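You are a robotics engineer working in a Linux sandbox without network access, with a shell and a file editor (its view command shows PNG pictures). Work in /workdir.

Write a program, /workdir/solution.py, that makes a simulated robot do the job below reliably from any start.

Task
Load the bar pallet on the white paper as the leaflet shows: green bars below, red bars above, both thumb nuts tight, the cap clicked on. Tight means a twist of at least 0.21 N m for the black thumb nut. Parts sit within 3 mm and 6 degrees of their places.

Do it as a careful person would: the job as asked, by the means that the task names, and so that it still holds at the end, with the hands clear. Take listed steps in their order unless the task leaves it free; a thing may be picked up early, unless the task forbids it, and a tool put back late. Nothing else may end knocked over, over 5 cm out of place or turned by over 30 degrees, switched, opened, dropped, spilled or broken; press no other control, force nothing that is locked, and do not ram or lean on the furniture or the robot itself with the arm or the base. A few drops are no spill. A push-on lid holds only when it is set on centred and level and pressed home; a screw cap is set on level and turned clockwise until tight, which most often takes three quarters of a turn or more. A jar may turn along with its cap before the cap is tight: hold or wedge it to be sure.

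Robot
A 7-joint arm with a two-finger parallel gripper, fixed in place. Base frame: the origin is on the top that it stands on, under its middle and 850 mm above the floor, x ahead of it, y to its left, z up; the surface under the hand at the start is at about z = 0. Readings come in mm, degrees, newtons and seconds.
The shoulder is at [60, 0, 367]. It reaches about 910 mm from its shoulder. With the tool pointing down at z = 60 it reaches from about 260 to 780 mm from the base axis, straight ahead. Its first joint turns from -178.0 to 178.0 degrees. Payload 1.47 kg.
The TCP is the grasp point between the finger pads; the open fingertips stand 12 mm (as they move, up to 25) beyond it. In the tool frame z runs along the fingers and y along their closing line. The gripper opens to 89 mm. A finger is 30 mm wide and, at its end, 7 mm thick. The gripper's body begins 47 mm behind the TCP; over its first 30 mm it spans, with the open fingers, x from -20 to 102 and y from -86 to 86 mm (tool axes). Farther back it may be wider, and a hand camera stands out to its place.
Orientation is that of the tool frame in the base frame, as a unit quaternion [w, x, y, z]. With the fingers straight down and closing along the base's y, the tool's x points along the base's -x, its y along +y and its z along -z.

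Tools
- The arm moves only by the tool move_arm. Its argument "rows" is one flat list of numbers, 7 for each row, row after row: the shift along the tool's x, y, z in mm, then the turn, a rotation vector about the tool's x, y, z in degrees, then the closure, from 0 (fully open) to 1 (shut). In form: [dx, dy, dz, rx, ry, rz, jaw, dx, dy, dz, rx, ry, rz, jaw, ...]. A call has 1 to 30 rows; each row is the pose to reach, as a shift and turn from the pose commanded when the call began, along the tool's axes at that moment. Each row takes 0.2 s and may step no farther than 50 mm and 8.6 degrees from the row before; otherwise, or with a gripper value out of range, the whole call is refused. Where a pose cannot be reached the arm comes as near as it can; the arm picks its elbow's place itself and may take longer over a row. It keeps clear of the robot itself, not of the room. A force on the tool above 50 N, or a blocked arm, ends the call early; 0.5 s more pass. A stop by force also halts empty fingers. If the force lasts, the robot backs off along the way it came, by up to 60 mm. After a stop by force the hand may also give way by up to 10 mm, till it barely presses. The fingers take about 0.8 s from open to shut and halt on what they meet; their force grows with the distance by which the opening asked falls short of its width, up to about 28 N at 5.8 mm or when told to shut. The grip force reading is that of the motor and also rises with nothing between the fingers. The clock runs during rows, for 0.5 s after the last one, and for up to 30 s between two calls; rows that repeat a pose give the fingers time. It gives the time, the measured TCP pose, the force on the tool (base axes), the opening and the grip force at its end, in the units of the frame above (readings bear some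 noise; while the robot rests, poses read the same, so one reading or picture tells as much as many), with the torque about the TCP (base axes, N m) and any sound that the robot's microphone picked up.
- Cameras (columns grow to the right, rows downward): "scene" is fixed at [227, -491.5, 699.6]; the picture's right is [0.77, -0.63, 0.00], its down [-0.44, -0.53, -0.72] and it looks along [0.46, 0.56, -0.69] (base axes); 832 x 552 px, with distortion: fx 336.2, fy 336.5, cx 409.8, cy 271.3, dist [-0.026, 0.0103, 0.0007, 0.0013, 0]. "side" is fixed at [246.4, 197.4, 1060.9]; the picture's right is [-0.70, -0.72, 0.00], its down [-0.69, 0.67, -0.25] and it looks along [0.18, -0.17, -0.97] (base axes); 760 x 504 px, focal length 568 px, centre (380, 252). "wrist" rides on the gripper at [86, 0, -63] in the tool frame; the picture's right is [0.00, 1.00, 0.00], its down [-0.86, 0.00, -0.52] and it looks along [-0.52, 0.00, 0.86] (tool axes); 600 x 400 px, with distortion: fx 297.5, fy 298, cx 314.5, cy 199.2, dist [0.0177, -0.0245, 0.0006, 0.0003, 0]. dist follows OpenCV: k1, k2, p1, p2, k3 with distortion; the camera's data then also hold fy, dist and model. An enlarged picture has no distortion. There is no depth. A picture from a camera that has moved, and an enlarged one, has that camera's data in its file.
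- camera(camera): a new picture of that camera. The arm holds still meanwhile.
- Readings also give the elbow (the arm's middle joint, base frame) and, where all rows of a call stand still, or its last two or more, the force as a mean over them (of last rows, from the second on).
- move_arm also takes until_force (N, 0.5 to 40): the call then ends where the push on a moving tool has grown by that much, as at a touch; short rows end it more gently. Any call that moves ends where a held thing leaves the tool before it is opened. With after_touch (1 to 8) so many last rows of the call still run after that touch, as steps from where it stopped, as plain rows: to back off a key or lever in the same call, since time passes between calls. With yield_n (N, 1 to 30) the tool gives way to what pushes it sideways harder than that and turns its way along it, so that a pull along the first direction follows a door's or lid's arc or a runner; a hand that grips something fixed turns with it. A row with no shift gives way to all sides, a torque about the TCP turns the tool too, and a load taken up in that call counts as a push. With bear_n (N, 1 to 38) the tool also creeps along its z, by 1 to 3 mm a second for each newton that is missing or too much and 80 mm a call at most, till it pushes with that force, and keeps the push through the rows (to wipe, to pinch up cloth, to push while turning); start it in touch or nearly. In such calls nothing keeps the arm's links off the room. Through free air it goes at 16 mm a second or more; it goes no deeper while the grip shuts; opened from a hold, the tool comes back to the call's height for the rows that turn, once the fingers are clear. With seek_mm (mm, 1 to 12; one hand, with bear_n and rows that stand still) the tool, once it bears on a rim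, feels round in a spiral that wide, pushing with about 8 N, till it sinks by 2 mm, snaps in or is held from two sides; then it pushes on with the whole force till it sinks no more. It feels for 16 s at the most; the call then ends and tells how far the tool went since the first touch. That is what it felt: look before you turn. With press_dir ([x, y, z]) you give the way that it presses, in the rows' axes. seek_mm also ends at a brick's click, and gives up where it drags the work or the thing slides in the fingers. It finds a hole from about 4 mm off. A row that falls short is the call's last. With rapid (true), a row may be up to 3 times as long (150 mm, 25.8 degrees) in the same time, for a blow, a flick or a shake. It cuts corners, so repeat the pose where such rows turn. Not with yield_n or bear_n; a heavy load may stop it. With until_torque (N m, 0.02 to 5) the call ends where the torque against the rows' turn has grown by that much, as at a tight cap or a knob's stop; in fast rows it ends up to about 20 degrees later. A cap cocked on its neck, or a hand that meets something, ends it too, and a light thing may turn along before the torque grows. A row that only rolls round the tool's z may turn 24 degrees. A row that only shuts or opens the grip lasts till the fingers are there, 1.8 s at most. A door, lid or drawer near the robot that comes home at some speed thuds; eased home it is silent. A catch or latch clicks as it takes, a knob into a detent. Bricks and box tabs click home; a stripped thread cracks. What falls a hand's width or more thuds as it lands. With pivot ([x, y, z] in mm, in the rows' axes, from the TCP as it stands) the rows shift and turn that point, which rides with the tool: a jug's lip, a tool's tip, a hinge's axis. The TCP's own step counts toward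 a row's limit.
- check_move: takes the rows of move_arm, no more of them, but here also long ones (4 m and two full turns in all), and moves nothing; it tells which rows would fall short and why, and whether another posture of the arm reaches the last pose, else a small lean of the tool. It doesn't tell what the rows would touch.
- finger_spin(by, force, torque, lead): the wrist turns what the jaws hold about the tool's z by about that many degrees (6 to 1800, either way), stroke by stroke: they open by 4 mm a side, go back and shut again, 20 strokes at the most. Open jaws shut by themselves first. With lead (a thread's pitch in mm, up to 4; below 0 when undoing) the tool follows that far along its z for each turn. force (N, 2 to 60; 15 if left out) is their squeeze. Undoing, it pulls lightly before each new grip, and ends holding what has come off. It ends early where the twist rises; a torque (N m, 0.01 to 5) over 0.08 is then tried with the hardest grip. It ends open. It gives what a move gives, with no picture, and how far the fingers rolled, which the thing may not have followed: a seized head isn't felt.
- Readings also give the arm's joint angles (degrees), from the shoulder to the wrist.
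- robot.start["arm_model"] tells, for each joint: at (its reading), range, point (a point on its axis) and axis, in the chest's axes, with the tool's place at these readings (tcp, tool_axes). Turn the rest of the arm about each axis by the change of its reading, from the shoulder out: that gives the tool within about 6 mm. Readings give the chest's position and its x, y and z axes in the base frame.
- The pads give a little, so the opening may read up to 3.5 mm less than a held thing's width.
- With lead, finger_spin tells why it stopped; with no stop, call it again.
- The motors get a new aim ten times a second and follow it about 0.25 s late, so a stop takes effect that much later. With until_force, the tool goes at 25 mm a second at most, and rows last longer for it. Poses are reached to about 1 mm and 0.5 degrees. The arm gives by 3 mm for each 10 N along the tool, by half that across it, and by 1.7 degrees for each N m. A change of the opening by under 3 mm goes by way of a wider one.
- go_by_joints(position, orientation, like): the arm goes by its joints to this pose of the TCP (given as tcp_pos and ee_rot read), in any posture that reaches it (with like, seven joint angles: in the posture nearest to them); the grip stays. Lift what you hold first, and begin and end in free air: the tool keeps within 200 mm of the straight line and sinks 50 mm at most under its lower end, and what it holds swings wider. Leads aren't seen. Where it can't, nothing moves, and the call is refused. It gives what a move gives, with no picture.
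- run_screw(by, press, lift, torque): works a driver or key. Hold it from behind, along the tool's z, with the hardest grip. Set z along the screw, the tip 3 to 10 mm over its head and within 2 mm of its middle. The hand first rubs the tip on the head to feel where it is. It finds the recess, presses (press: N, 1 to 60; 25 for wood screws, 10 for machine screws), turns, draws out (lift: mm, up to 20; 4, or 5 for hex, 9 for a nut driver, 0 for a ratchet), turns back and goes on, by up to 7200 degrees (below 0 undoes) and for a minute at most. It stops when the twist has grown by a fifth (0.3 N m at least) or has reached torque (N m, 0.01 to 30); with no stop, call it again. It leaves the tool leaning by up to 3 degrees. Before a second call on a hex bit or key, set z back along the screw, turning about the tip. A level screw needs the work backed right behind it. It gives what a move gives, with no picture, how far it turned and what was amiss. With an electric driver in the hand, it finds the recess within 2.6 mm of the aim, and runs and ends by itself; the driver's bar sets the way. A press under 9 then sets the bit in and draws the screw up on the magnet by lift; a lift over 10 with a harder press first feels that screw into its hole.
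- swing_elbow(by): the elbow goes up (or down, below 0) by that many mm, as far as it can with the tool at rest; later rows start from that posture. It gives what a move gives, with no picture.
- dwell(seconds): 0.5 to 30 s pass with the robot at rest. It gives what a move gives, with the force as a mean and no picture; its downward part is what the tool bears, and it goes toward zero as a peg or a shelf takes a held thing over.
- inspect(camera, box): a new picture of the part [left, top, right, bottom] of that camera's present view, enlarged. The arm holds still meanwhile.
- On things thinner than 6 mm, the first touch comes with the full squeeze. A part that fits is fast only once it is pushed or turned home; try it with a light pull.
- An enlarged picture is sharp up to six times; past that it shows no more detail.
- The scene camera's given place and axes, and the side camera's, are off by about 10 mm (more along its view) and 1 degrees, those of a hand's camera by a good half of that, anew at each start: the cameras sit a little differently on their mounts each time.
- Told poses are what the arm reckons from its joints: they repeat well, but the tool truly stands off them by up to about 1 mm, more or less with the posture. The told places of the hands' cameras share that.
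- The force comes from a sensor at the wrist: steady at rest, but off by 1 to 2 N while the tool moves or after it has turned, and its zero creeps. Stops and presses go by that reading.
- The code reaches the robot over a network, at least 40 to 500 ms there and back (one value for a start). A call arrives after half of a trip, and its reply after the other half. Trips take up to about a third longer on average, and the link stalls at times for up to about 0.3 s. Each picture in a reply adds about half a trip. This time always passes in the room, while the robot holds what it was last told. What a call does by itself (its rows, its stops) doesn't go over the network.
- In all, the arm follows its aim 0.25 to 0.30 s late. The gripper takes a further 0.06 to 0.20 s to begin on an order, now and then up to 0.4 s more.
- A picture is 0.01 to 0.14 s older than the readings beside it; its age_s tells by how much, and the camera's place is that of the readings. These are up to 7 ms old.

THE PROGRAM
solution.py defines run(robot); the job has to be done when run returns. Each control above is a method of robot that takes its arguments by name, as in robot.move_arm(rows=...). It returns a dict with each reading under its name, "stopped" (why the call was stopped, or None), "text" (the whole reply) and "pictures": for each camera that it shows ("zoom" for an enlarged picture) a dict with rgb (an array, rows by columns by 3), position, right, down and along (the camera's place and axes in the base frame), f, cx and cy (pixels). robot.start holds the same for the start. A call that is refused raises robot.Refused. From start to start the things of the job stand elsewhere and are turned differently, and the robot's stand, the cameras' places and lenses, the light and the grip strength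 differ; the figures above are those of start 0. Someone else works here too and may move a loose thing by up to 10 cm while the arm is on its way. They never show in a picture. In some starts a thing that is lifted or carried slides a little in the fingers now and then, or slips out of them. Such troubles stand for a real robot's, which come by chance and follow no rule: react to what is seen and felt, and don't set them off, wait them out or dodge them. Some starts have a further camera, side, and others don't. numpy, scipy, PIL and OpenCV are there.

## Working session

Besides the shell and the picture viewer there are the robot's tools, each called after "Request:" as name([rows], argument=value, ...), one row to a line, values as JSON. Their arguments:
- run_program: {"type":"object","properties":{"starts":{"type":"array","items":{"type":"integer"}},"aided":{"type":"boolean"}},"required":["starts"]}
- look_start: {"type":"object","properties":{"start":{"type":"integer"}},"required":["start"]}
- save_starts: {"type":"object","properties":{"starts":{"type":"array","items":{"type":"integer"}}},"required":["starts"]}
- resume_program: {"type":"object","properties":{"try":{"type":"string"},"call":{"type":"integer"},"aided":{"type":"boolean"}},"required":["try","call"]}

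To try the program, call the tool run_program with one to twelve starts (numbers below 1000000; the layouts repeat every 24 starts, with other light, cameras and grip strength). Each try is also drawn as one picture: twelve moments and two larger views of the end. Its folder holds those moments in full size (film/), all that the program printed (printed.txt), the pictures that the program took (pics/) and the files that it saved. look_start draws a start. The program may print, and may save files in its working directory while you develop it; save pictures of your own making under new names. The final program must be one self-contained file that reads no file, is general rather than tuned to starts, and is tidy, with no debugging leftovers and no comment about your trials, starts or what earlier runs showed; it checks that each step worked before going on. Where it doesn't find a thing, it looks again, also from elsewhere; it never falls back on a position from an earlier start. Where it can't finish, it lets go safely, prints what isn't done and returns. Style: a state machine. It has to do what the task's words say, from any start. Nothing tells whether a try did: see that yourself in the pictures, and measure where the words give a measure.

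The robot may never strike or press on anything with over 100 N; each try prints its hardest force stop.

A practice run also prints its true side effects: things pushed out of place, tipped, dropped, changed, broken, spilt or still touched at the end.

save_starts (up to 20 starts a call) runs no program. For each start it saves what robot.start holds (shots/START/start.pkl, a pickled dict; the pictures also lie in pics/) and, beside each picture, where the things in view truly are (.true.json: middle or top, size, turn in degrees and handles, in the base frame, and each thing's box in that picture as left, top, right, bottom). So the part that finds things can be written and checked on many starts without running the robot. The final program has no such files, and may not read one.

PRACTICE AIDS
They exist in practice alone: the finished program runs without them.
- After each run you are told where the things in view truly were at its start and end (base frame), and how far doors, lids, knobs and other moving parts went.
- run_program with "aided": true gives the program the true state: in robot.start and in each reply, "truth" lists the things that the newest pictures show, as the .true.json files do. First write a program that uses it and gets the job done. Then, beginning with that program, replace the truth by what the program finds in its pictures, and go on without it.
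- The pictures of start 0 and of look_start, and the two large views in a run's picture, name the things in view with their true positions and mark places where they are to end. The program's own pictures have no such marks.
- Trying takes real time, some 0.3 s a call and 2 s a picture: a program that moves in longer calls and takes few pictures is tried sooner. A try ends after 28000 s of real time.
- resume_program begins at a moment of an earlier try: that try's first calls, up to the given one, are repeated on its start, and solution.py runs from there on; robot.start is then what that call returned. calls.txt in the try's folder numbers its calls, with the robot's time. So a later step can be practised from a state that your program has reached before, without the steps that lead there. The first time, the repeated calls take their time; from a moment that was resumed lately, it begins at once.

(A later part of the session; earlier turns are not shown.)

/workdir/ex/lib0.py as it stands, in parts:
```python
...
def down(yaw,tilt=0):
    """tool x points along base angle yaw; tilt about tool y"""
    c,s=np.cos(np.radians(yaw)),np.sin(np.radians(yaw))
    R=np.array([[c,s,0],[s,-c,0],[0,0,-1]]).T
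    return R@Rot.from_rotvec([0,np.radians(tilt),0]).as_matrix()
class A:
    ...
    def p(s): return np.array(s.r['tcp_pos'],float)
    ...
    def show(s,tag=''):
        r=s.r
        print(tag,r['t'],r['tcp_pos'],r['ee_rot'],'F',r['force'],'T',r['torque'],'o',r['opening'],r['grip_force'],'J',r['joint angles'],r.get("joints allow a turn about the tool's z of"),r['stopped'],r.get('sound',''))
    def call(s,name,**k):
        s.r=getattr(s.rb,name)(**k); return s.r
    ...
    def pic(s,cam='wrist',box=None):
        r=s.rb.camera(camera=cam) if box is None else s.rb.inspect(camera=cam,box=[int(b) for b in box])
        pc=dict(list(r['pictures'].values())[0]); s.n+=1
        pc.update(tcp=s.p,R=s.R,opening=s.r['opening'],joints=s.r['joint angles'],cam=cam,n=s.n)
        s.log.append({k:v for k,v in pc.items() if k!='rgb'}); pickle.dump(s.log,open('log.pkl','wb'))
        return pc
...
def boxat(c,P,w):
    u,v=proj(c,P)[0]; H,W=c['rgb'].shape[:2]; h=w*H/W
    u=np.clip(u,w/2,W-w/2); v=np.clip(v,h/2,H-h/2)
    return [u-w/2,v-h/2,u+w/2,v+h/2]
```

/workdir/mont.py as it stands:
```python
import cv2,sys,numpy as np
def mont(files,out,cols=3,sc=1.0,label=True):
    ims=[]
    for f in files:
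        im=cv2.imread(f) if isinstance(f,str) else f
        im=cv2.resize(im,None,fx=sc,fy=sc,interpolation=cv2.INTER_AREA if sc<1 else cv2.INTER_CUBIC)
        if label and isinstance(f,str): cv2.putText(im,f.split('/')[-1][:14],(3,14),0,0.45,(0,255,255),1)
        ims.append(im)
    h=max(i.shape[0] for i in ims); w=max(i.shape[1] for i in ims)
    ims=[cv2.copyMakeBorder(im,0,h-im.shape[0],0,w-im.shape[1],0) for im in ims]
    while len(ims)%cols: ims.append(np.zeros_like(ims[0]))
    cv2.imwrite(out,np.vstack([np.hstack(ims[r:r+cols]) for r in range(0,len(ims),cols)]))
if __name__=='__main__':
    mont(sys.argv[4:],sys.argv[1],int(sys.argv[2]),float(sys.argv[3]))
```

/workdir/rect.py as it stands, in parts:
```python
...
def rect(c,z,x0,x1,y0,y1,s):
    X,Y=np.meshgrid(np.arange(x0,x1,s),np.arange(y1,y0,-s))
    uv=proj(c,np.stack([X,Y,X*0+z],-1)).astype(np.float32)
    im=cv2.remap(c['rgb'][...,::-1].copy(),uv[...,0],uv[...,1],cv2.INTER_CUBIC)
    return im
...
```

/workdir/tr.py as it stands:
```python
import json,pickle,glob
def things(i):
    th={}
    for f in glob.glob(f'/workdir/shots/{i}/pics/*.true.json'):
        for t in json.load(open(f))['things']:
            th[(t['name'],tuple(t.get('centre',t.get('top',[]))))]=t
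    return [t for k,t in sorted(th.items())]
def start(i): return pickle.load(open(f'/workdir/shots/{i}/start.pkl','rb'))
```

View /workdir/tmp/a.png

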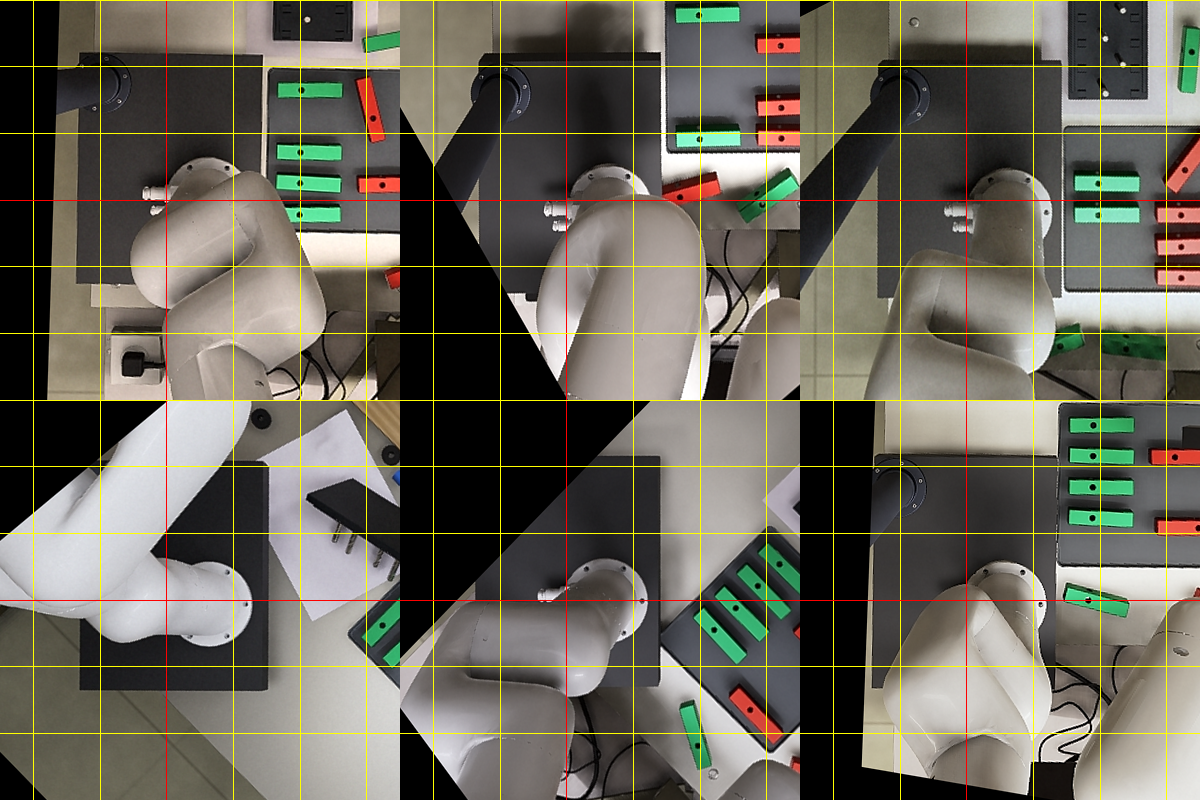

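```bash
cd /workdir
cat >> ex/lib0.py <<'E'
class Kin:
    def __init__(s,st):
        m=st['arm_model']; c=np.array(st['chest position'])
        s.q0=np.array(m['at']); s.lim=np.array(m['range']); s.P=np.array(m['point'])+c
        s.ax=np.array(m['axis']); s.ax/=np.linalg.norm(s.ax,axis=1)[:,None]
        s.tcp=np.array(m['tcp'])+c; s.Rt=Rot.from_matrix(np.array(m['tool_axes']).T).as_matrix()
    def fk(s,q):
        Rs=Rot.from_rotvec(s.ax*np.radians(q-s.q0)[:,None]).as_matrix()
        R=np.eye(3); t=np.zeros(3); P=[];Z=[]
        for i in range(7):
            P.append(R@s.P[i]+t); Z.append(R@s.ax[i])
            t=t+R@(s.P[i]-Rs[i]@s.P[i]); R=R@Rs[i]
        return R@s.tcp+t,R@s.Rt,np.array(P),np.array(Z)
    def ik(s,p,R,j5=0):
        az=np.degrees(np.arctan2(p[1],p[0]-60)); yaw=np.degrees(np.arctan2(R[1,0],R[0,0]))
        q=np.array([az,-10,0,50,j5,60,0.]); 
        _,R0,_,_=s.fk(q); q[6]=(np.degrees(np.arctan2(R0[1,0],R0[0,0]))-yaw+180)%360-180
        for it in range(100):
            t,Rr,P,Z=s.fk(q)
            e=np.r_[(p-t)/300,Rot.from_matrix(R@Rr.T).as_rotvec()]
            J=np.vstack([np.cross(Z,t-P).T/300,Z.T])
            Ji=J.T@np.linalg.inv(J@J.T+1e-4*np.eye(6))
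            g=np.radians([0,0,-q[2]*.3,0,j5-q[4],0,0])*.5*(it<70)
            d=Ji@e+(np.eye(7)-Ji@J)@g
            q=q+np.degrees(d)*min(1,.3/max(abs(d).max(),1e-9))
        q[6]=(q[6]+180)%360-180
        return q,np.linalg.norm(e)*300
def gj(a,k,p,R,j5=0):
    q,e=k.ik(np.array(p,float),R,j5); x,y,z,w=Rot.from_matrix(R).as_quat()
    try: a.call('go_by_joints',position=[float(v) for v in p],orientation=[float(v) for v in (w,x,y,z)],like=[float(v) for v in q]); a.show('gj %s %s e%.1f\n   '%(np.round(p),np.round(q),e))
    except a.rb.Refused as ex: print('refused',p,np.round(q),ex)
E
cat > ex/e2.py <<'E'
def run(robot):
    a=A(robot); k=Kin(robot.start)
    P=np.array([218,452,0.])
    gj(a,k,[350,200,300],down(0)); print(a.r['text']); a.pic()
    for yaw,z,dx,dy,tilt in ((0,150,0,0,0),(90,150,0,0,0),(180,150,0,0,0),(0,130,-40,40,0),(0,130,-40,-40,0),(45,160,-60,0,25)):
        R=down(yaw,tilt)
        gj(a,k,P+[0,0,z]+down(yaw)@[dx,dy,0],R); c=a.pic(); a.pic('wrist',boxat(c,P+[0,0,60],330))
    for P,yaw in (([513,365,0],90),([513,365,0],180),([513,615,0],-90),([513,615,0],180),([385,590,0],180),([385,590,0],90),([346,260,0],0),([346,260,0],90)):
        R=down(yaw); P=np.array(P,float)
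        gj(a,k,P+[0,0,130 if P[0]>500 else 90]+R[:,0]*(-20),R); c=a.pic(); a.pic('wrist',boxat(c,P+[0,0,20],400 if P[0]>500 else 220))
    for j5 in (0,60,120):
        gj(a,k,[214,10,130],down(0),j5)
        r=robot.check_move(rows=[0,0,50,0,0,0,.6,0,0,90,0,0,0,.6]); print(r['text'])
E
cat ex/lib0.py ex/e2.py > solution.py
```

```text
(no output)
```

Request:
run_program(starts=[4])

```text
start 4: the program ran to its end; ended at 46 s after 50 calls; force stops 0; side effects: none; picture: runs/006_start4/film.png
truly, at the start (base frame, mm): green anodised bar middle [214.0, 260.0, 17.0], turned -89.0 degrees; green anodised bar middle [262.0, 56.0, 17.0], turned -94.0 degrees; green anodised bar middle [214.0, 160.0, 17.0], turned -90.0 degrees; green anodised bar middle [462.0, 130.0, 13.0], turned -163.0 degrees; green anodised bar middle [338.0, 114.0, 17.0], turned -90.0 degrees; red anodised bar middle [346.0, 260.0, 17.0], turned -91.0 degrees; red anodised bar middle [537.0, 159.0, 13.0], turned 1.0 degrees; red anodised bar middle [341.0, 185.0, 17.0], turned -54.0 degrees; red anodised bar middle [221.0, -34.0, 13.0], turned -179.0 degrees; red anodised bar middle [440.0, -42.0, 13.0], turned 124.0 degrees; yellow divider middle [513.0, 615.0, 22.0], turned -90.0 degrees; white strap middle [513.0, 365.0, 20.0], turned -90.0 degrees; black thumb nut middle [374.0, 428.0, 8.0], turned -121.0 degrees; black thumb nut middle [403.0, 580.0, 8.0], turned -131.0 degrees; blue cap middle [347.0, 602.0, 9.0], turned -20.0 degrees; network lead middle [420.0, -174.0, 37.0]
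truly, at the end (base frame, mm): green anodised bar middle [214.0, 260.0, 17.0], turned -89.0 degrees; green anodised bar middle [262.0, 56.0, 17.0], turned -94.0 degrees; green anodised bar middle [214.0, 160.0, 17.0], turned -90.0 degrees; green anodised bar middle [462.0, 130.0, 13.0], turned -163.0 degrees; green anodised bar middle [338.0, 114.0, 17.0], turned -90.0 degrees; red anodised bar middle [346.0, 260.0, 17.0], turned -91.0 degrees; red anodised bar middle [537.0, 159.0, 13.0], turned 1.0 degrees; red anodised bar middle [341.0, 185.0, 17.0], turned -54.0 degrees; red anodised bar middle [221.0, -34.0, 13.0], turned -179.0 degrees; red anodised bar middle [440.0, -42.0, 13.0], turned 124.0 degrees; yellow divider middle [513.0, 615.0, 22.0], turned -90.0 degrees; white strap middle [513.0, 365.0, 20.0], turned -90.0 degrees; black thumb nut middle [374.0, 428.0, 8.0], turned -121.0 degrees; black thumb nut middle [403.0, 580.0, 8.0], turned -131.0 degrees; blue cap middle [347.0, 602.0, 9.0], turned -20.0 degrees; bar tray middle [280.0, 160.0, 5.0], turned -90.0 degrees
6.9, 155.1, -1.9, 0.3, 41.4] None None 
gj [513. 345. 130.] [ 37.  34.   0. 104.   0.  42. -53.] e0.0
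    26.2 [512.8, 345.1, 129.3] [0.0, 0.706, 0.708, 0.0] F [2.4, 0.0, 0.8] T [0.0, 0.36, 0.01] o 88.8 0.1 J [36.2, 34.1, 1.3, 104.3, -1.1, 41.7, -52.1] None None 
gj [533. 365. 130.] [  38.   39.    0.   96.    0.   45. -142.] e0.0
    29.3 [532.9, 365.3, 129.9] [0.0, -0.002, 1.0, 0.001] F [-0.1, -0.2, 0.0] T [0.02, -0.01, 0.0] o 88.8 0.2 J [37.4, 38.6, 0.3, 96.3, -0.1, 45.1, -142.5] None None 
refused [513. 635. 130.] [ 55.  77.  -0.  26.   0.  76. 144.] it found no way there; nothing moved
refused [533. 615. 130.] [  53.   77.   -0.   27.    0.   76. -128.] it found no way there; nothing moved
gj [405. 590.  90.] [  60.   61.    0.   64.    0.   56. -120.] e0.0
    32.6 [405.1, 590.8, 90.6] [0.0, -0.001, 1.0, 0.0] F [0.1, 0.2, 0.1] T [0.0, 0.04, 0.0] o 88.8 0.0 J [58.4, 60.6, 2.2, 63.6, -2.3, 55.9, -119.4] None None 
gj [385. 570.  90.] [ 60.  54.   0.  76.   0.  50. -30.] e0.0
    35.7 [385.0, 569.7, 89.8] [-0.002, 0.705, 0.709, 0.001] F [2.7, -0.1, 0.5] T [0.02, 0.42, 0.0] o 88.8 0.1 J [59.5, 53.8, 1.0, 76.2, -0.9, 49.9, -29.6] None None 
gj [326. 260.  90.] [ 44.  13.   0. 149.   0.  18.  44.] e0.0
    38.5 [325.9, 260.3, 90.2] [-0.001, 1.0, -0.002, 0.001] F [3.8, 0.0, 1.0] T [0.01, 0.59, 0.01] o 88.8 0.0 J [45.0, 13.3, -0.5, 149.1, 0.4, 17.4, 44.3] None None 
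gj [346. 240.  90.] [ 40.  14.   0. 149.   0.  18. -50.] e0.0
    41.7 [345.7, 239.6, 89.8] [0.001, 0.708, 0.706, 0.002] F [2.2, 0.1, 0.3] T [-0.03, 0.34, 0.01] o 88.8 0.1 J [37.7, 13.5, 2.0, 149.1, -1.8, 17.2, -48.6] None None 
gj [214  10 130] [  4. -54.   0. 193.  -0.  42.   4.] e0.0
    45.6 [213.1, 10.1, 130.2] [-0.001, 1.0, 0.001, 0.001] F [3.6, 0.4, 0.8] T [-0.06, 0.57, 0.01] o 88.8 0.1 J [91.6, -30.1, -67.2, 170.0, 126.3, -35.0, -104.6] None None 
would fall short: row 2 (row 2: the arm would meet the robot's body; short by 34.0 mm and 0.0 degrees; another posture of the arm reaches the last pose)
refused [214, 10, 130] [ -8. -56.  42. 190.  47.  49. -18.] it found no way there; nothing moved
would fall short: row 2 (row 2: the arm would meet the robot's body; short by 34.0 mm and 0.0 degrees; another posture of the arm reaches the last pose)
refused [214, 10, 130] [-28. -96.  88. 187.  87.  96. -35.] it found no way there; nothing moved
would fall short: row 2 (row 2: the arm would meet the robot's body; short by 34.0 mm and 0.0 degrees; another posture of the arm reaches the last pose)
```

```bash
cd /workdir; d=$(ls -d runs/* | tail -1); echo $d; head -c 3500 $d/printed.txt
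```

```text
runs/006_start4
gj [350 200 300] [ 35. -21.   0. 143.  -0.  59.  35.] e0.0
    4.4 [349.9, 200.0, 299.6] [-0.001, 1.0, -0.002, 0.002] F [3.4, 0.5, 0.9] T [-0.07, 0.53, 0.01] o 88.8 0.0 J [33.8, -21.2, 0.8, 142.7, 0.3, 58.3, 34.5] None None 
t: 4.4
tcp_pos: [349.9, 200.0, 299.6]
ee_rot: [-0.001, 1.0, -0.002, 0.002]
force: [3.4, 0.5, 0.9]
torque: [-0.07, 0.53, 0.01]
opening: 88.8
grip_force: 0.0
joint angles: [33.8, -21.2, 0.8, 142.7, 0.3, 58.3, 34.5]
elbow: [12.1, -31.2, 659.1]
chest position: [0.0, -0.2, 367.2]
chest axes: [[1.0, 0.0, 0.0], [0.0, 1.0, 0.0], [0.0, 0.0, 1.0]]
gj [218. 452. 150.] [ 71.  18.   0. 126.   0.  36.  71.] e0.0
    6.3 [217.0, 452.2, 149.7] [0.0, 1.0, -0.001, -0.001] F [2.8, 0.1, 1.0] T [0.0, 0.44, 0.01] o 88.8 0.0 J [71.6, 17.9, -0.8, 126.4, 0.5, 35.7, 70.5] None None 
gj [218. 452. 150.] [ 71.  18.   0. 126.   0.  36. -19.] e0.0
    9.4 [218.3, 452.0, 149.5] [0.0, 0.706, 0.708, 0.0] F [2.2, 0.3, 0.6] T [-0.04, 0.34, 0.0] o 88.8 0.0 J [66.9, 18.0, 3.8, 126.4, -2.0, 35.6, -18.0] None None 
gj [218. 452. 150.] [  71.   18.    0.  126.    0.   36. -109.] e0.0
    12.6 [217.8, 452.0, 150.0] [0.0, 0.002, 1.0, 0.001] F [0.0, 0.2, 0.1] T [-0.03, -0.01, 0.0] o 88.8 0.1 J [66.2, 17.9, 4.6, 126.5, -2.4, 35.6, -107.4] None None 
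gj [178. 412. 130.] [ 74.  14.   0. 138.   0.  29.  74.] e0.0
    17.5 [178.2, 412.2, 129.9] [-0.001, 1.0, 0.0, -0.001] F [3.2, 0.2, 0.9] T [-0.03, 0.5, 0.01] o 88.8 0.1 J [74.7, 13.6, -0.7, 137.7, 0.5, 28.7, 73.6] None None 
gj [178. 492. 130.] [ 77.  25.   0. 120.   0.  35.  77.] e0.0
    19.2 [177.9, 491.6, 129.4] [0.001, 1.0, 0.001, -0.001] F [3.1, 0.2, 0.5] T [-0.03, 0.48, 0.01] o 88.8 0.1 J [76.2, 24.5, 0.4, 120.3, -0.1, 35.2, 76.5] None None 
gj [176. 410. 160.] [-26. -16. 107. 155.  -3.   0.  42.] e0.0
    22.6 [175.9, 409.6, 159.7] [-0.083, 0.902, 0.374, 0.2] F [3.1, 1.5, 0.8] T [-0.25, 0.47, 0.08] o 88.8 0.0 J [-25.9, -16.3, 106.9, 155.1, -1.9, 0.3, 41.4] None None 
gj [513. 345. 130.] [ 37.  34.   0. 104.   0.  42. -53.] e0.0
    26.2 [512.8, 345.1, 129.3] [0.0, 0.706, 0.708, 0.0] F [2.4, 0.0, 0.8] T [0.0, 0.36, 0.01] o 88.8 0.1 J [36.2, 34.1, 1.3, 104.3, -1.1, 41.7, -52.1] None None 
gj [533. 365. 130.] [  38.   39.    0.   96.    0.   45. -142.] e0.0
    29.3 [532.9, 365.3, 129.9] [0.0, -0.002, 1.0, 0.001] F [-0.1, -0.2, 0.0] T [0.02, -0.01, 0.0] o 88.8 0.2 J [37.4, 38.6, 0.3, 96.3, -0.1, 45.1, -142.5] None None 
refused [513. 635. 130.] [ 55.  77.  -0.  26.   0.  76. 144.] it found no way there; nothing moved
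refused [533. 615. 130.] [  53.   77.   -0.   27.    0.   76. -128.] it found no way there; nothing moved
gj [405. 590.  90.] [  60.   61.    0.   64.    0.   56. -120.] e0.0
    32.6 [405.1, 590.8, 90.6] [0.0, -0.001, 1.0, 0.0] F [0.1, 0.2, 0.1] T [0.0, 0.04, 0.0] o 88.8 0.0 J [58.4, 60.6, 2.2, 63.6, -2.3, 55.9, -119.4] None None 
gj [385. 570.  90.] [ 60.  54.   0.  76.   0.  50. -30.] e0.0
    35.7 [385.0, 569.7, 89.8] [-0.002, 0.705, 0.709, 0.001] F [2.7, -0.1, 0.5] T [0.02, 0.42, 0.0] o 88.8 0.1 J [59.5, 53.8, 1.0, 76.2, -0.9, 49.9, -29.6] None None 
gj [326. 260.  90.] [ 44.  13.   0. 149.   0.  18.  44.] e0.0
    38.5 [325.9, 260.3, 90.2] [-0.001, 1.0, -0.002, 0.001] F [3.8, 0.0, 1.0] T [0.01, 0.59, 0.01] o 88.8 0.0 J [45.0, 13.3, -0.5, 149.1, 0.4, 17.4, 44.3] None None 
gj [346. 240.  90.] [ 40.  14.   0. 149.   0.  18. -50.] e0.0
    41.7 [345.7, 239.6, 89.8] [0.001, 0.708, 0.706, 0.002] F [2.2, 0.1, 0.3] T [-0.03, 0.34, 0.01] o 88.8 0.1 J [37.7, 13.5, 2.0, 149.1, -1.8, 17.2, -48.6] Non
```

```bash
cd /workdir
d=runs/006_start4/pics; ls $d/*.png | tr '\n' ' '; python3 mont.py tmp/a.png 3 1 $(ls $d/*zoom.png | sed -n '1p;2p;4p;7p;8p;9p;10p;11p;12p')
```

```text
runs/006_start4/pics/000_scene.png runs/006_start4/pics/000_side.png runs/006_start4/pics/000_wrist.png runs/006_start4/pics/002_wrist.png runs/006_start4/pics/005_wrist.png runs/006_start4/pics/006_zoom.png runs/006_start4/pics/008_wrist.png runs/006_start4/pics/009_zoom.png runs/006_start4/pics/012_wrist.png runs/006_start4/pics/013_zoom.png runs/006_start4/pics/015_wrist.png runs/006_start4/pics/017_zoom.png runs/006_start4/pics/019_wrist.png runs/006_start4/pics/020_zoom.png runs/006_start4/pics/022_wrist.png runs/006_start4/pics/024_zoom.png runs/006_start4/pics/026_wrist.png runs/006_start4/pics/027_zoom.png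 runs/006_start4/pics/030_wrist.png runs/006_start4/pics/031_zoom.png runs/006_start4/pics/033_wrist.png runs/006_start4/pics/034_zoom.png runs/006_start4/pics/036_wrist.png runs/006_start4/pics/037_zoom.png runs/006_start4/pics/039_wrist.png runs/006_start4/pics/040_zoom.png runs/006_start4/pics/043_wrist.png runs/006_start4/pics/044_zoom.png runs/006_start4/pics/046_wrist.png runs/006_start4/pics/047_zoom.png runs/006_start4/pics/050_wrist.png runs/006_start4/pics/051_zoom.png 
```

View /workdir/tmp/a.png

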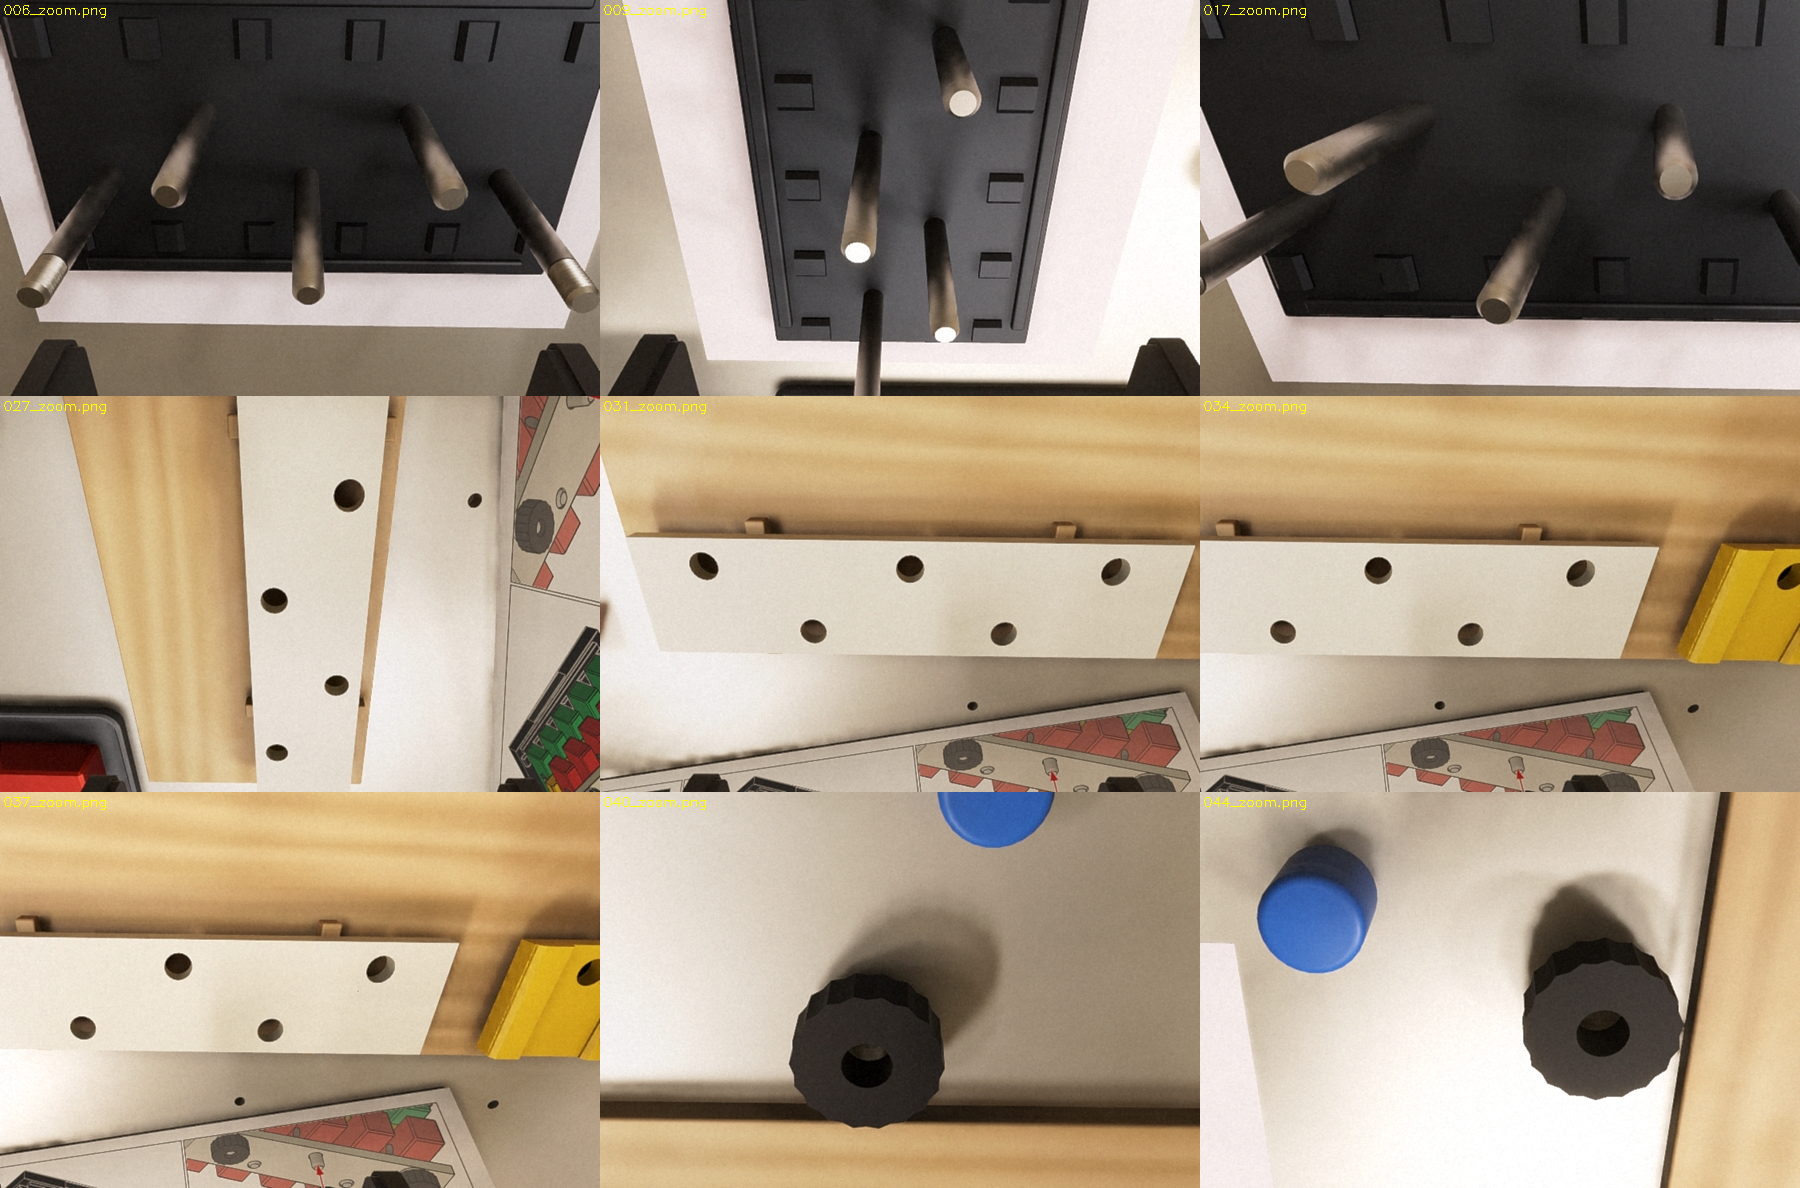

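```bash
cd /workdir; mkdir -p src; cat > src/10_geometry.py <<'E'
# ---------------------------------------------------------------- geometry

UP = np.array([0.0, 0.0, 1.0])


def unit(v):
    return v / np.maximum(np.linalg.norm(v, axis=-1, keepdims=True), 1e-9)


def turn(degrees):
    """Rotation matrix of a rotation vector in degrees."""
    return cv2.Rodrigues(np.radians(np.asarray(degrees, float)))[0]


def turn_of(rotation):
    return Rotation.from_matrix(rotation[:3, :3]).as_rotvec(degrees=True)


def frame(position=(0, 0, 0), rotation=None):
    pose = np.eye(4)
    pose[:3, 3] = position
    if rotation is not None:
        pose[:3, :3] = rotation
    return pose


def flat(x, y, z, yaw):
    """Pose of a thing that lies level."""
    return frame((x, y, z), turn((0, 0, yaw)))


def hand_down(position, yaw):
    """Tool pose with the fingers down and the camera side towards `yaw`."""
    return frame(position, turn((0, 0, yaw)) @ np.diag([1.0, -1.0, -1.0]))


def inverse(pose):
    return frame(-pose[:3, :3].T @ pose[:3, 3], pose[:3, :3].T)


def carry(pose, points):
    return np.asarray(points, float) @ pose[:3, :3].T + pose[:3, 3]


def shifted(pose, shift):
    return frame(pose[:3, 3] + shift, pose[:3, :3])


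def yaw_of(pose):
    return np.degrees(np.arctan2(pose[1, 0], pose[0, 0]))


def tilt_of(pose):
    return np.degrees(np.arccos(np.clip(pose[2, 2], -1, 1)))


def wrap(degrees):
    return (degrees + 180) % 360 - 180


def gap(a, b):
    """Distance seen from above between two points or poses."""
    a, b = (np.asarray(v)[:2, 3] if np.shape(v) == (4, 4) else np.asarray(v)[:2] for v in (a, b))
    return float(np.linalg.norm(a - b))


def heading(yaw):
    return np.array([np.cos(np.radians(yaw)), np.sin(np.radians(yaw)), 0.0])


def block(low, high, bevel=0.0):
    """Corners of a box with bevelled edges."""
    middle, half = (np.add(low, high) / 2, np.subtract(high, low) / 2)
    signs = np.array(list(itertools.product((-1, 1), repeat=3)))
    if not bevel:
        return middle + signs * half
    return np.vstack([middle + signs * (half - bevel * (1 - axis)) for axis in np.eye(3)])


def drum(x, y, levels, sides=24):
    """Corners of an upright solid of revolution; levels are (radius, height)."""
    angle = np.arange(sides) * 2 * np.pi / sides
    return np.vstack([np.c_[x + r * np.cos(angle), y + r * np.sin(angle), np.full(sides, z)]
                      for r, z in levels])

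E
cat > src/30_vision.py <<'E'
# ---------------------------------------------------------------- pictures and model fitting

class Shape:
    """A part as the camera sees it: convex solids and the rims of holes."""

    def __init__(self, solids, rims=()):
        self.solids = solids  # (corners, cue that is stronger inside the outline)
        self.rims = rims      # (middle, outward normal, radius)


class View:
    """One picture with its camera; `mount` corrects the told place of the hand camera."""

    def __init__(self, picture, mount=None, tool=None, opening=None):
        self.rgb = cv2.GaussianBlur(np.asarray(picture["rgb"], np.float32), (0, 0), 0.6)
        self.height, self.width = self.rgb.shape[:2]
        axes = np.array([picture["right"], picture["down"], picture["along"]], float).T
        self.told = frame(picture["position"], Rotation.from_matrix(axes).as_matrix())
        self.focal = np.array([picture["f"], picture.get("fy", picture["f"])], float)
        self.centre = np.array([picture["cx"], picture["cy"]], float) - PIXEL_MIDDLE
        self.dist = np.array(picture.get("dist", np.zeros(5)), float)
        self.mount = np.eye(4) if mount is None else mount
        self.tool, self.opening = tool, opening
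        self.blocked = np.zeros((self.height, self.width), np.uint8)
        if tool is not None:
            for corners in finger_solids(opening):
                self.block_out(carry(tool, corners), 3)

    @property
    def pose(self):
        return self.told @ self.mount

    @property
    def eye(self):
        return self.pose[:3, 3]

    def project(self, points, pose=None):
        local = carry(inverse(self.pose if pose is None else pose), points)
        depth = np.maximum(local[..., 2], 1.0)
        x, y = local[..., 0] / depth, local[..., 1] / depth
        k1, k2, p1, p2 = self.dist[:4]
        r2 = np.minimum(x * x + y * y, 2.6)
        gain = 1 + k1 * r2 + k2 * r2 * r2
        bent = np.stack([x * gain + 2 * p1 * x * y + p2 * (r2 + 2 * x * x),
                         y * gain + 2 * p2 * x * y + p1 * (r2 + 2 * y * y)], -1)
        return bent * self.focal + self.centre

    def rays(self, pixels):
        flat_xy = ((np.asarray(pixels, float).reshape(-1, 1, 2) - self.centre) / self.focal)
        xy = cv2.undistortPoints(flat_xy, np.eye(3), self.dist).reshape(-1, 2)
        return unit(np.c_[xy, np.ones(len(xy))]) @ self.pose[:3, :3].T

    def on_level(self, pixels, z):
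        """Where the pixels' rays meet the level z."""
        rays = self.rays(pixels)
        return self.eye + rays * ((z - self.eye[2]) / np.minimum(rays[:, 2:], -1e-3))

    def scale(self, point):
        """Pixels per millimetre at a point."""
        return self.focal[0] / max((np.asarray(point) - self.eye) @ self.pose[:3, 2], 1.0)

    def inside(self, pixels, margin=2):
        u, v = pixels[..., 0], pixels[..., 1]
        return (u >= margin) & (v >= margin) & (u < self.width - 1 - margin) & (v < self.height - 1 - margin)

    def lookup(self, image, pixels):
        u = np.clip(np.round(pixels[..., 0]).astype(int), 0, self.width - 1)
        v = np.clip(np.round(pixels[..., 1]).astype(int), 0, self.height - 1)
        return image[v, u]

    def sees(self, points, margin=2):
        pixels = self.project(points)
        return self.inside(pixels, margin) & (self.lookup(self.blocked, pixels) == 0)

    def paint(self, mask, corners, grow=0):
        """Mark the outline of a convex solid in a mask."""
        hull = cv2.convexHull(np.clip(self.project(corners), -9000, 9000).round().astype(np.int32))
        cv2.fillConvexPoly(mask, hull, 1)
        if grow:
            cv2.polylines(mask, [hull], True, 1, int(2 * grow))
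        return mask

    def block_out(self, corners, grow):
        self.paint(self.blocked, corners, grow * self.focal[0] / 300)


def cue(rgb, name):
    """How strongly colours show a part's look, from about 0 to 1."""
    r, g, b = rgb[..., 0], rgb[..., 1], rgb[..., 2]
    top = np.maximum(np.maximum(r, g), b) + 12
    if name == "red":
        return (r - np.maximum(g, b) - 0.8 * np.maximum(g - b, 0)) / top
    if name == "green":
        return (g - np.maximum(r, 0.85 * b)) / top
    if name == "blue":
        return (b - np.maximum(r, 0.8 * g)) / top
    if name == "yellow":
        return (np.minimum(g, 1.1 * r) - b - 0.6 * np.maximum(0.75 * r - g, 0)) / top
    return 1 - np.log(top / 12) / 3


def outline(shape, pose, view, cover=(), spacing=4.0):
    """Visible points of a shape's edges: points (own frame), pixels, outward normals, cues."""
    points, ahead, cues = [], [], []
    for corners, name in shape.solids:
        pixels = np.clip(view.project(carry(pose, corners)), -9000, 9000)
        order = cv2.convexHull(pixels.astype(np.float32), returnPoints=False).ravel()
        order = np.r_[order, order[0]]
        along = np.r_[0, np.cumsum(np.linalg.norm(np.diff(pixels[order], axis=0), axis=1))]
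        marks = np.arange(spacing / 2, along[-1], max(spacing, along[-1] / 260))
        side = np.searchsorted(along, marks, "right") - 1
        a, b = corners[order[side]], corners[order[side + 1]]
        spot = a + (b - a) * ((marks - along[side]) / np.diff(along)[side])[:, None]
        points.append(spot)
        ahead.append(spot + 0.1 * unit(b - a))
        cues += [name] * len(spot)
    eye = carry(inverse(pose), view.eye)
    for middle, normal, radius in shape.rims:
        if unit(eye - middle) @ normal < 0.3:
            continue
        a = unit(np.cross(normal, (0.6, 0.7, 0.3)))
        b = np.cross(a, normal)
        count = int(np.clip(9 * radius * view.scale(carry(pose, middle)) / spacing, 12, 48))
        angle = np.arange(count)[:, None] * 2 * np.pi / count
        spot = middle + radius * (np.cos(angle) * a + np.sin(angle) * b)
        points.append(spot)
        ahead.append(spot + 0.1 * (np.cos(angle) * b - np.sin(angle) * a))
        cues += ["hole"] * count
    points, ahead = np.vstack(points), np.vstack(ahead)
    pixels = view.project(carry(pose, points))
    tangents = unit(view.project(carry(pose, ahead)) - pixels)
    mask = view.blocked.copy()
    for corners in cover:
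        view.paint(mask, corners, 2)
    keep = view.inside(pixels, 3) & (view.lookup(mask, pixels) == 0)
    return points[keep], pixels[keep], tangents[keep] @ np.array([[0, -1], [1, 0]]), np.array(cues)[keep]


def find_edges(view, pixels, normals, cues, reach):
    """Offset along each normal to the likeliest edge, and how clear that edge is (0 to 1)."""
    steps = np.arange(-reach - 2.5, reach + 2.51, 0.5)
    line = pixels[:, None] + steps[:, None] * normals[:, None]
    across = (normals @ np.array([[0, 1], [-1, 0]]))[:, None]
    profile = sum(cv2.remap(view.rgb, (line + k * across).astype(np.float32), None, cv2.INTER_LINEAR,
                            borderMode=cv2.BORDER_REPLICATE) for k in (-1, 0, 1)) / 3
    slope = np.linalg.norm(profile[:, 5:-3] - profile[:, 3:-5], axis=2)
    before, after = profile[:, :-8], profile[:, 8:]
    gate = np.ones_like(slope)
    for name in set(cues) - {"any"}:
        rows = cues == name
        drop = cue(before[rows], name) - cue(after[rows], name)
        gate[rows] = np.clip(drop / (0.1 if name in ("hole", "dark") else 0.2), 0, 1)
    middle = slope[:, 1:-1]
    peak = (middle >= slope[:, :-2]) & (middle > slope[:, 2:])
    offsets = steps[5:-5]
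    clear = peak * gate[:, 1:-1] * middle / (middle + 12) * (middle > 3)
    best = np.argmax(clear * np.exp(-0.5 * (offsets / (1.2 * reach)) ** 2), axis=1)
    rows = np.arange(len(best))
    a, b, c = (slope[rows, best + k] for k in range(3))
    fine = 0.25 * (a - c) / np.minimum(a - 2 * b + c, -1e-6)
    return offsets[best] + np.clip(fine, -0.25, 0.25), clear[rows, best]


def nudged(pose, change, axes):
    """A pose shifted along, and turned about, the given axes through its own origin."""
    return frame(pose[:3, 3] + axes @ change[:3], turn(axes @ change[3:6]) @ pose[:3, :3])


def fit(shape, pose, views, slack, reach, axes=np.eye(3), cover=(), mount_slack=None):
    """Fit a shape to the edges in the views.

    `slack` is how far the pose may be off (mm, degrees; along `axes`), `reach` how far to look
    for edges at first (mm). With `mount_slack` the hand camera's mount is fitted too.
    Returns the pose and the share of its visible outline that lies on an edge.
    """
    spread = np.maximum(np.r_[slack, [] if mount_slack is None else mount_slack], 1e-4)
    state = np.zeros(len(spread))
    first_mount = views[0].mount.copy()

    def mount_at(x):
        return first_mount if mount_slack is None else first_mount @ frame(x[6:9], turn(x[9:]))

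    for share in (1, 1, 0.6, 0.35, 0.2, 0, 0):
        now = nudged(pose, state, axes)
        matches = []
        for view in views:
            points, pixels, normals, cues = outline(shape, now, view, cover)
            if len(points) < 6:
                continue
            span = float(np.clip(np.ceil(share * reach * view.scale(now[:3, 3])), 2, 60))
            offsets, clear = find_edges(view, pixels, normals, cues, span)
            matches.append((view, points, normals, (pixels * normals).sum(1) + offsets, clear,
                            np.full(len(points), 0.25 * span)))
        if not matches:
            return pose, 0.0

        def misses(x):
            at, mount = nudged(pose, x, axes), mount_at(x)
            return np.concatenate([(v.project(carry(at, p), v.told @ mount) * n).sum(1) - target
                                   for v, p, n, target, _, _ in matches])

        clear, width = (np.concatenate([m[k] for m in matches]) for k in (4, 5))
        miss = misses(state)
        slopes = np.stack([misses(state + step) - miss for step in 0.01 * np.eye(len(state))], 1) / 0.01
        step = np.zeros(len(state))
        for soft in (4, 2, 1, 1, 1):
            weight = clear / (1 + ((miss + slopes @ step) / (soft * width)) ** 2) ** 2 / (1 + width ** 2)
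            normal = slopes.T @ (slopes * weight[:, None]) + np.diag(spread ** -2.0)
            step = np.linalg.solve(normal, -slopes.T @ (weight * miss) - state / spread ** 2)
        state = state + step
        if mount_slack is not None:
            views[0].mount[:] = mount_at(state)
    on_edge = (np.abs(miss + slopes @ step) < 1.2) & (clear > 0.2)
    return nudged(pose, state, axes), float(on_edge.mean())

E
cat > src/00_head.py <<'E'
import itertools

import cv2
import numpy as np
from scipy.spatial.transform import Rotation

PIXEL_MIDDLE = 0.0
E
cat > dev.py <<'E'
import glob,json,pickle,sys,os
import numpy as np, cv2
from mont import mont
def loadpic(f):
    p=json.load(open(f.replace('.png','.json'))); p['rgb']=cv2.imread(f)[...,::-1]; return p
def draw(view,shape,pose,im=None,sc=1,cover=(),G=None):
    if im is None: im=cv2.resize(np.clip(view.rgb,0,255).astype(np.uint8)[...,::-1].copy(),None,fx=sc,fy=sc,interpolation=cv2.INTER_CUBIC)
    pts,px,n,c=G['outline'](shape,pose,view,cover)
    if len(px)==0: return im
    o,cl=G['find_edges'](view,px,n,c,2.0)
    for p,nn,oo,k in zip(px,n,o,cl):
        q=((p+.5)*sc-.5); cv2.circle(im,(int(round(q[0])),int(round(q[1]))),0 if sc<2 else 1,(255,255,0) if abs(oo)<1.2 and k>.2 else (255,0,255),-1)
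    return im
E
cat > ex/m1.py <<'E'
import sys; sys.path.insert(0,'/workdir')
from dev import *
for f in ('00_head','10_geometry','30_vision'): exec(open(f'src/{f}.py').read())
d='runs/006_start4/pics/'
mount=np.eye(4)
V=lambda n:View(loadpic(glob.glob(d+'%03d_*.png'%n)[0]),mount)
a=V(5);b=V(6)
print(json.load(open(d+'005_wrist.json')),json.load(open(d+'006_zoom.json')))
base=Shape([(block((-113,-65,0),(113,65,10),0.8),'dark')])
vs=[V(n) for n in (5,8,12,15,19,22)]
P,q=fit(base,flat(218,452,0,90),vs,[5,5,0,0,0,2],12,mount_slack=[6,6,6,1,1,1])
P,q=fit(base,P,vs,[5,5,0,0,0,2],4,mount_slack=[6,6,6,1,1,1])
print(P[:3,3],yaw_of(P),q,mount[:3,3],turn_of(mount))
mont([draw(v,base,P,G=globals()) for v in vs],'tmp/a.png',3)
def tri(obs):
    A=np.zeros((3,3));B=np.zeros(3)
    for n,u in obs:
        v=V(n); r=v.rays([u])[0]; M=np.eye(3)-np.outer(r,r); A+=M;B+=M@v.eye
    return carry(inverse(P),np.linalg.solve(A,B)).round(2)
print(tri([(6,(308,295)),(9,(257,252)),(17,(297,309))]))
print(tri([(6,(167,196)),(9,(345,334)),(17,(475,181))]),tri([(6,(448,197)),(9,(345,334)),(17,(475,181))]))
print(tri([(6,(167,196)),(9,(363,103)),(17,(104,175))]))
E
python3 ex/m1.py
```

```text
{'position': [303.3, 452.4, 213.3], 'right': [-0.0023, -1.0, -0.0018], 'down': [-0.855, 0.001, 0.5186], 'along': [-0.5186, 0.0028, -0.8551], 'f': 297.5, 'cx': 314.5, 'cy': 199.2, 'fy': 298.0, 'dist': [0.0177, -0.0245, 0.0006, 0.0003, 0], 'model': 'radial', 'age_s': 0.046} {'position': [303.6, 452.1, 212.9], 'right': [-0.0025, -1.0, -0.0021], 'down': [-0.8547, 0.001, 0.5191], 'along': [-0.519, 0.0032, -0.8548], 'f': 536.9, 'cx': 299.2, 'cy': 218.0, 'age_s': 0.042}
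[ 2.17140305e+02  4.52632058e+02 -5.35589603e-09] 89.93589459887149 0.8554522400676247 [-3.15173366 -1.81804752 -1.90183795] [-0.09354907  0.24540888 -0.56080945]
[-0.53 13.95 88.32]
[ -5.14 -24.7  119.84] [-40.84 -14.14  78.68]
[ 40.49 -14.04  78.5 ]
```

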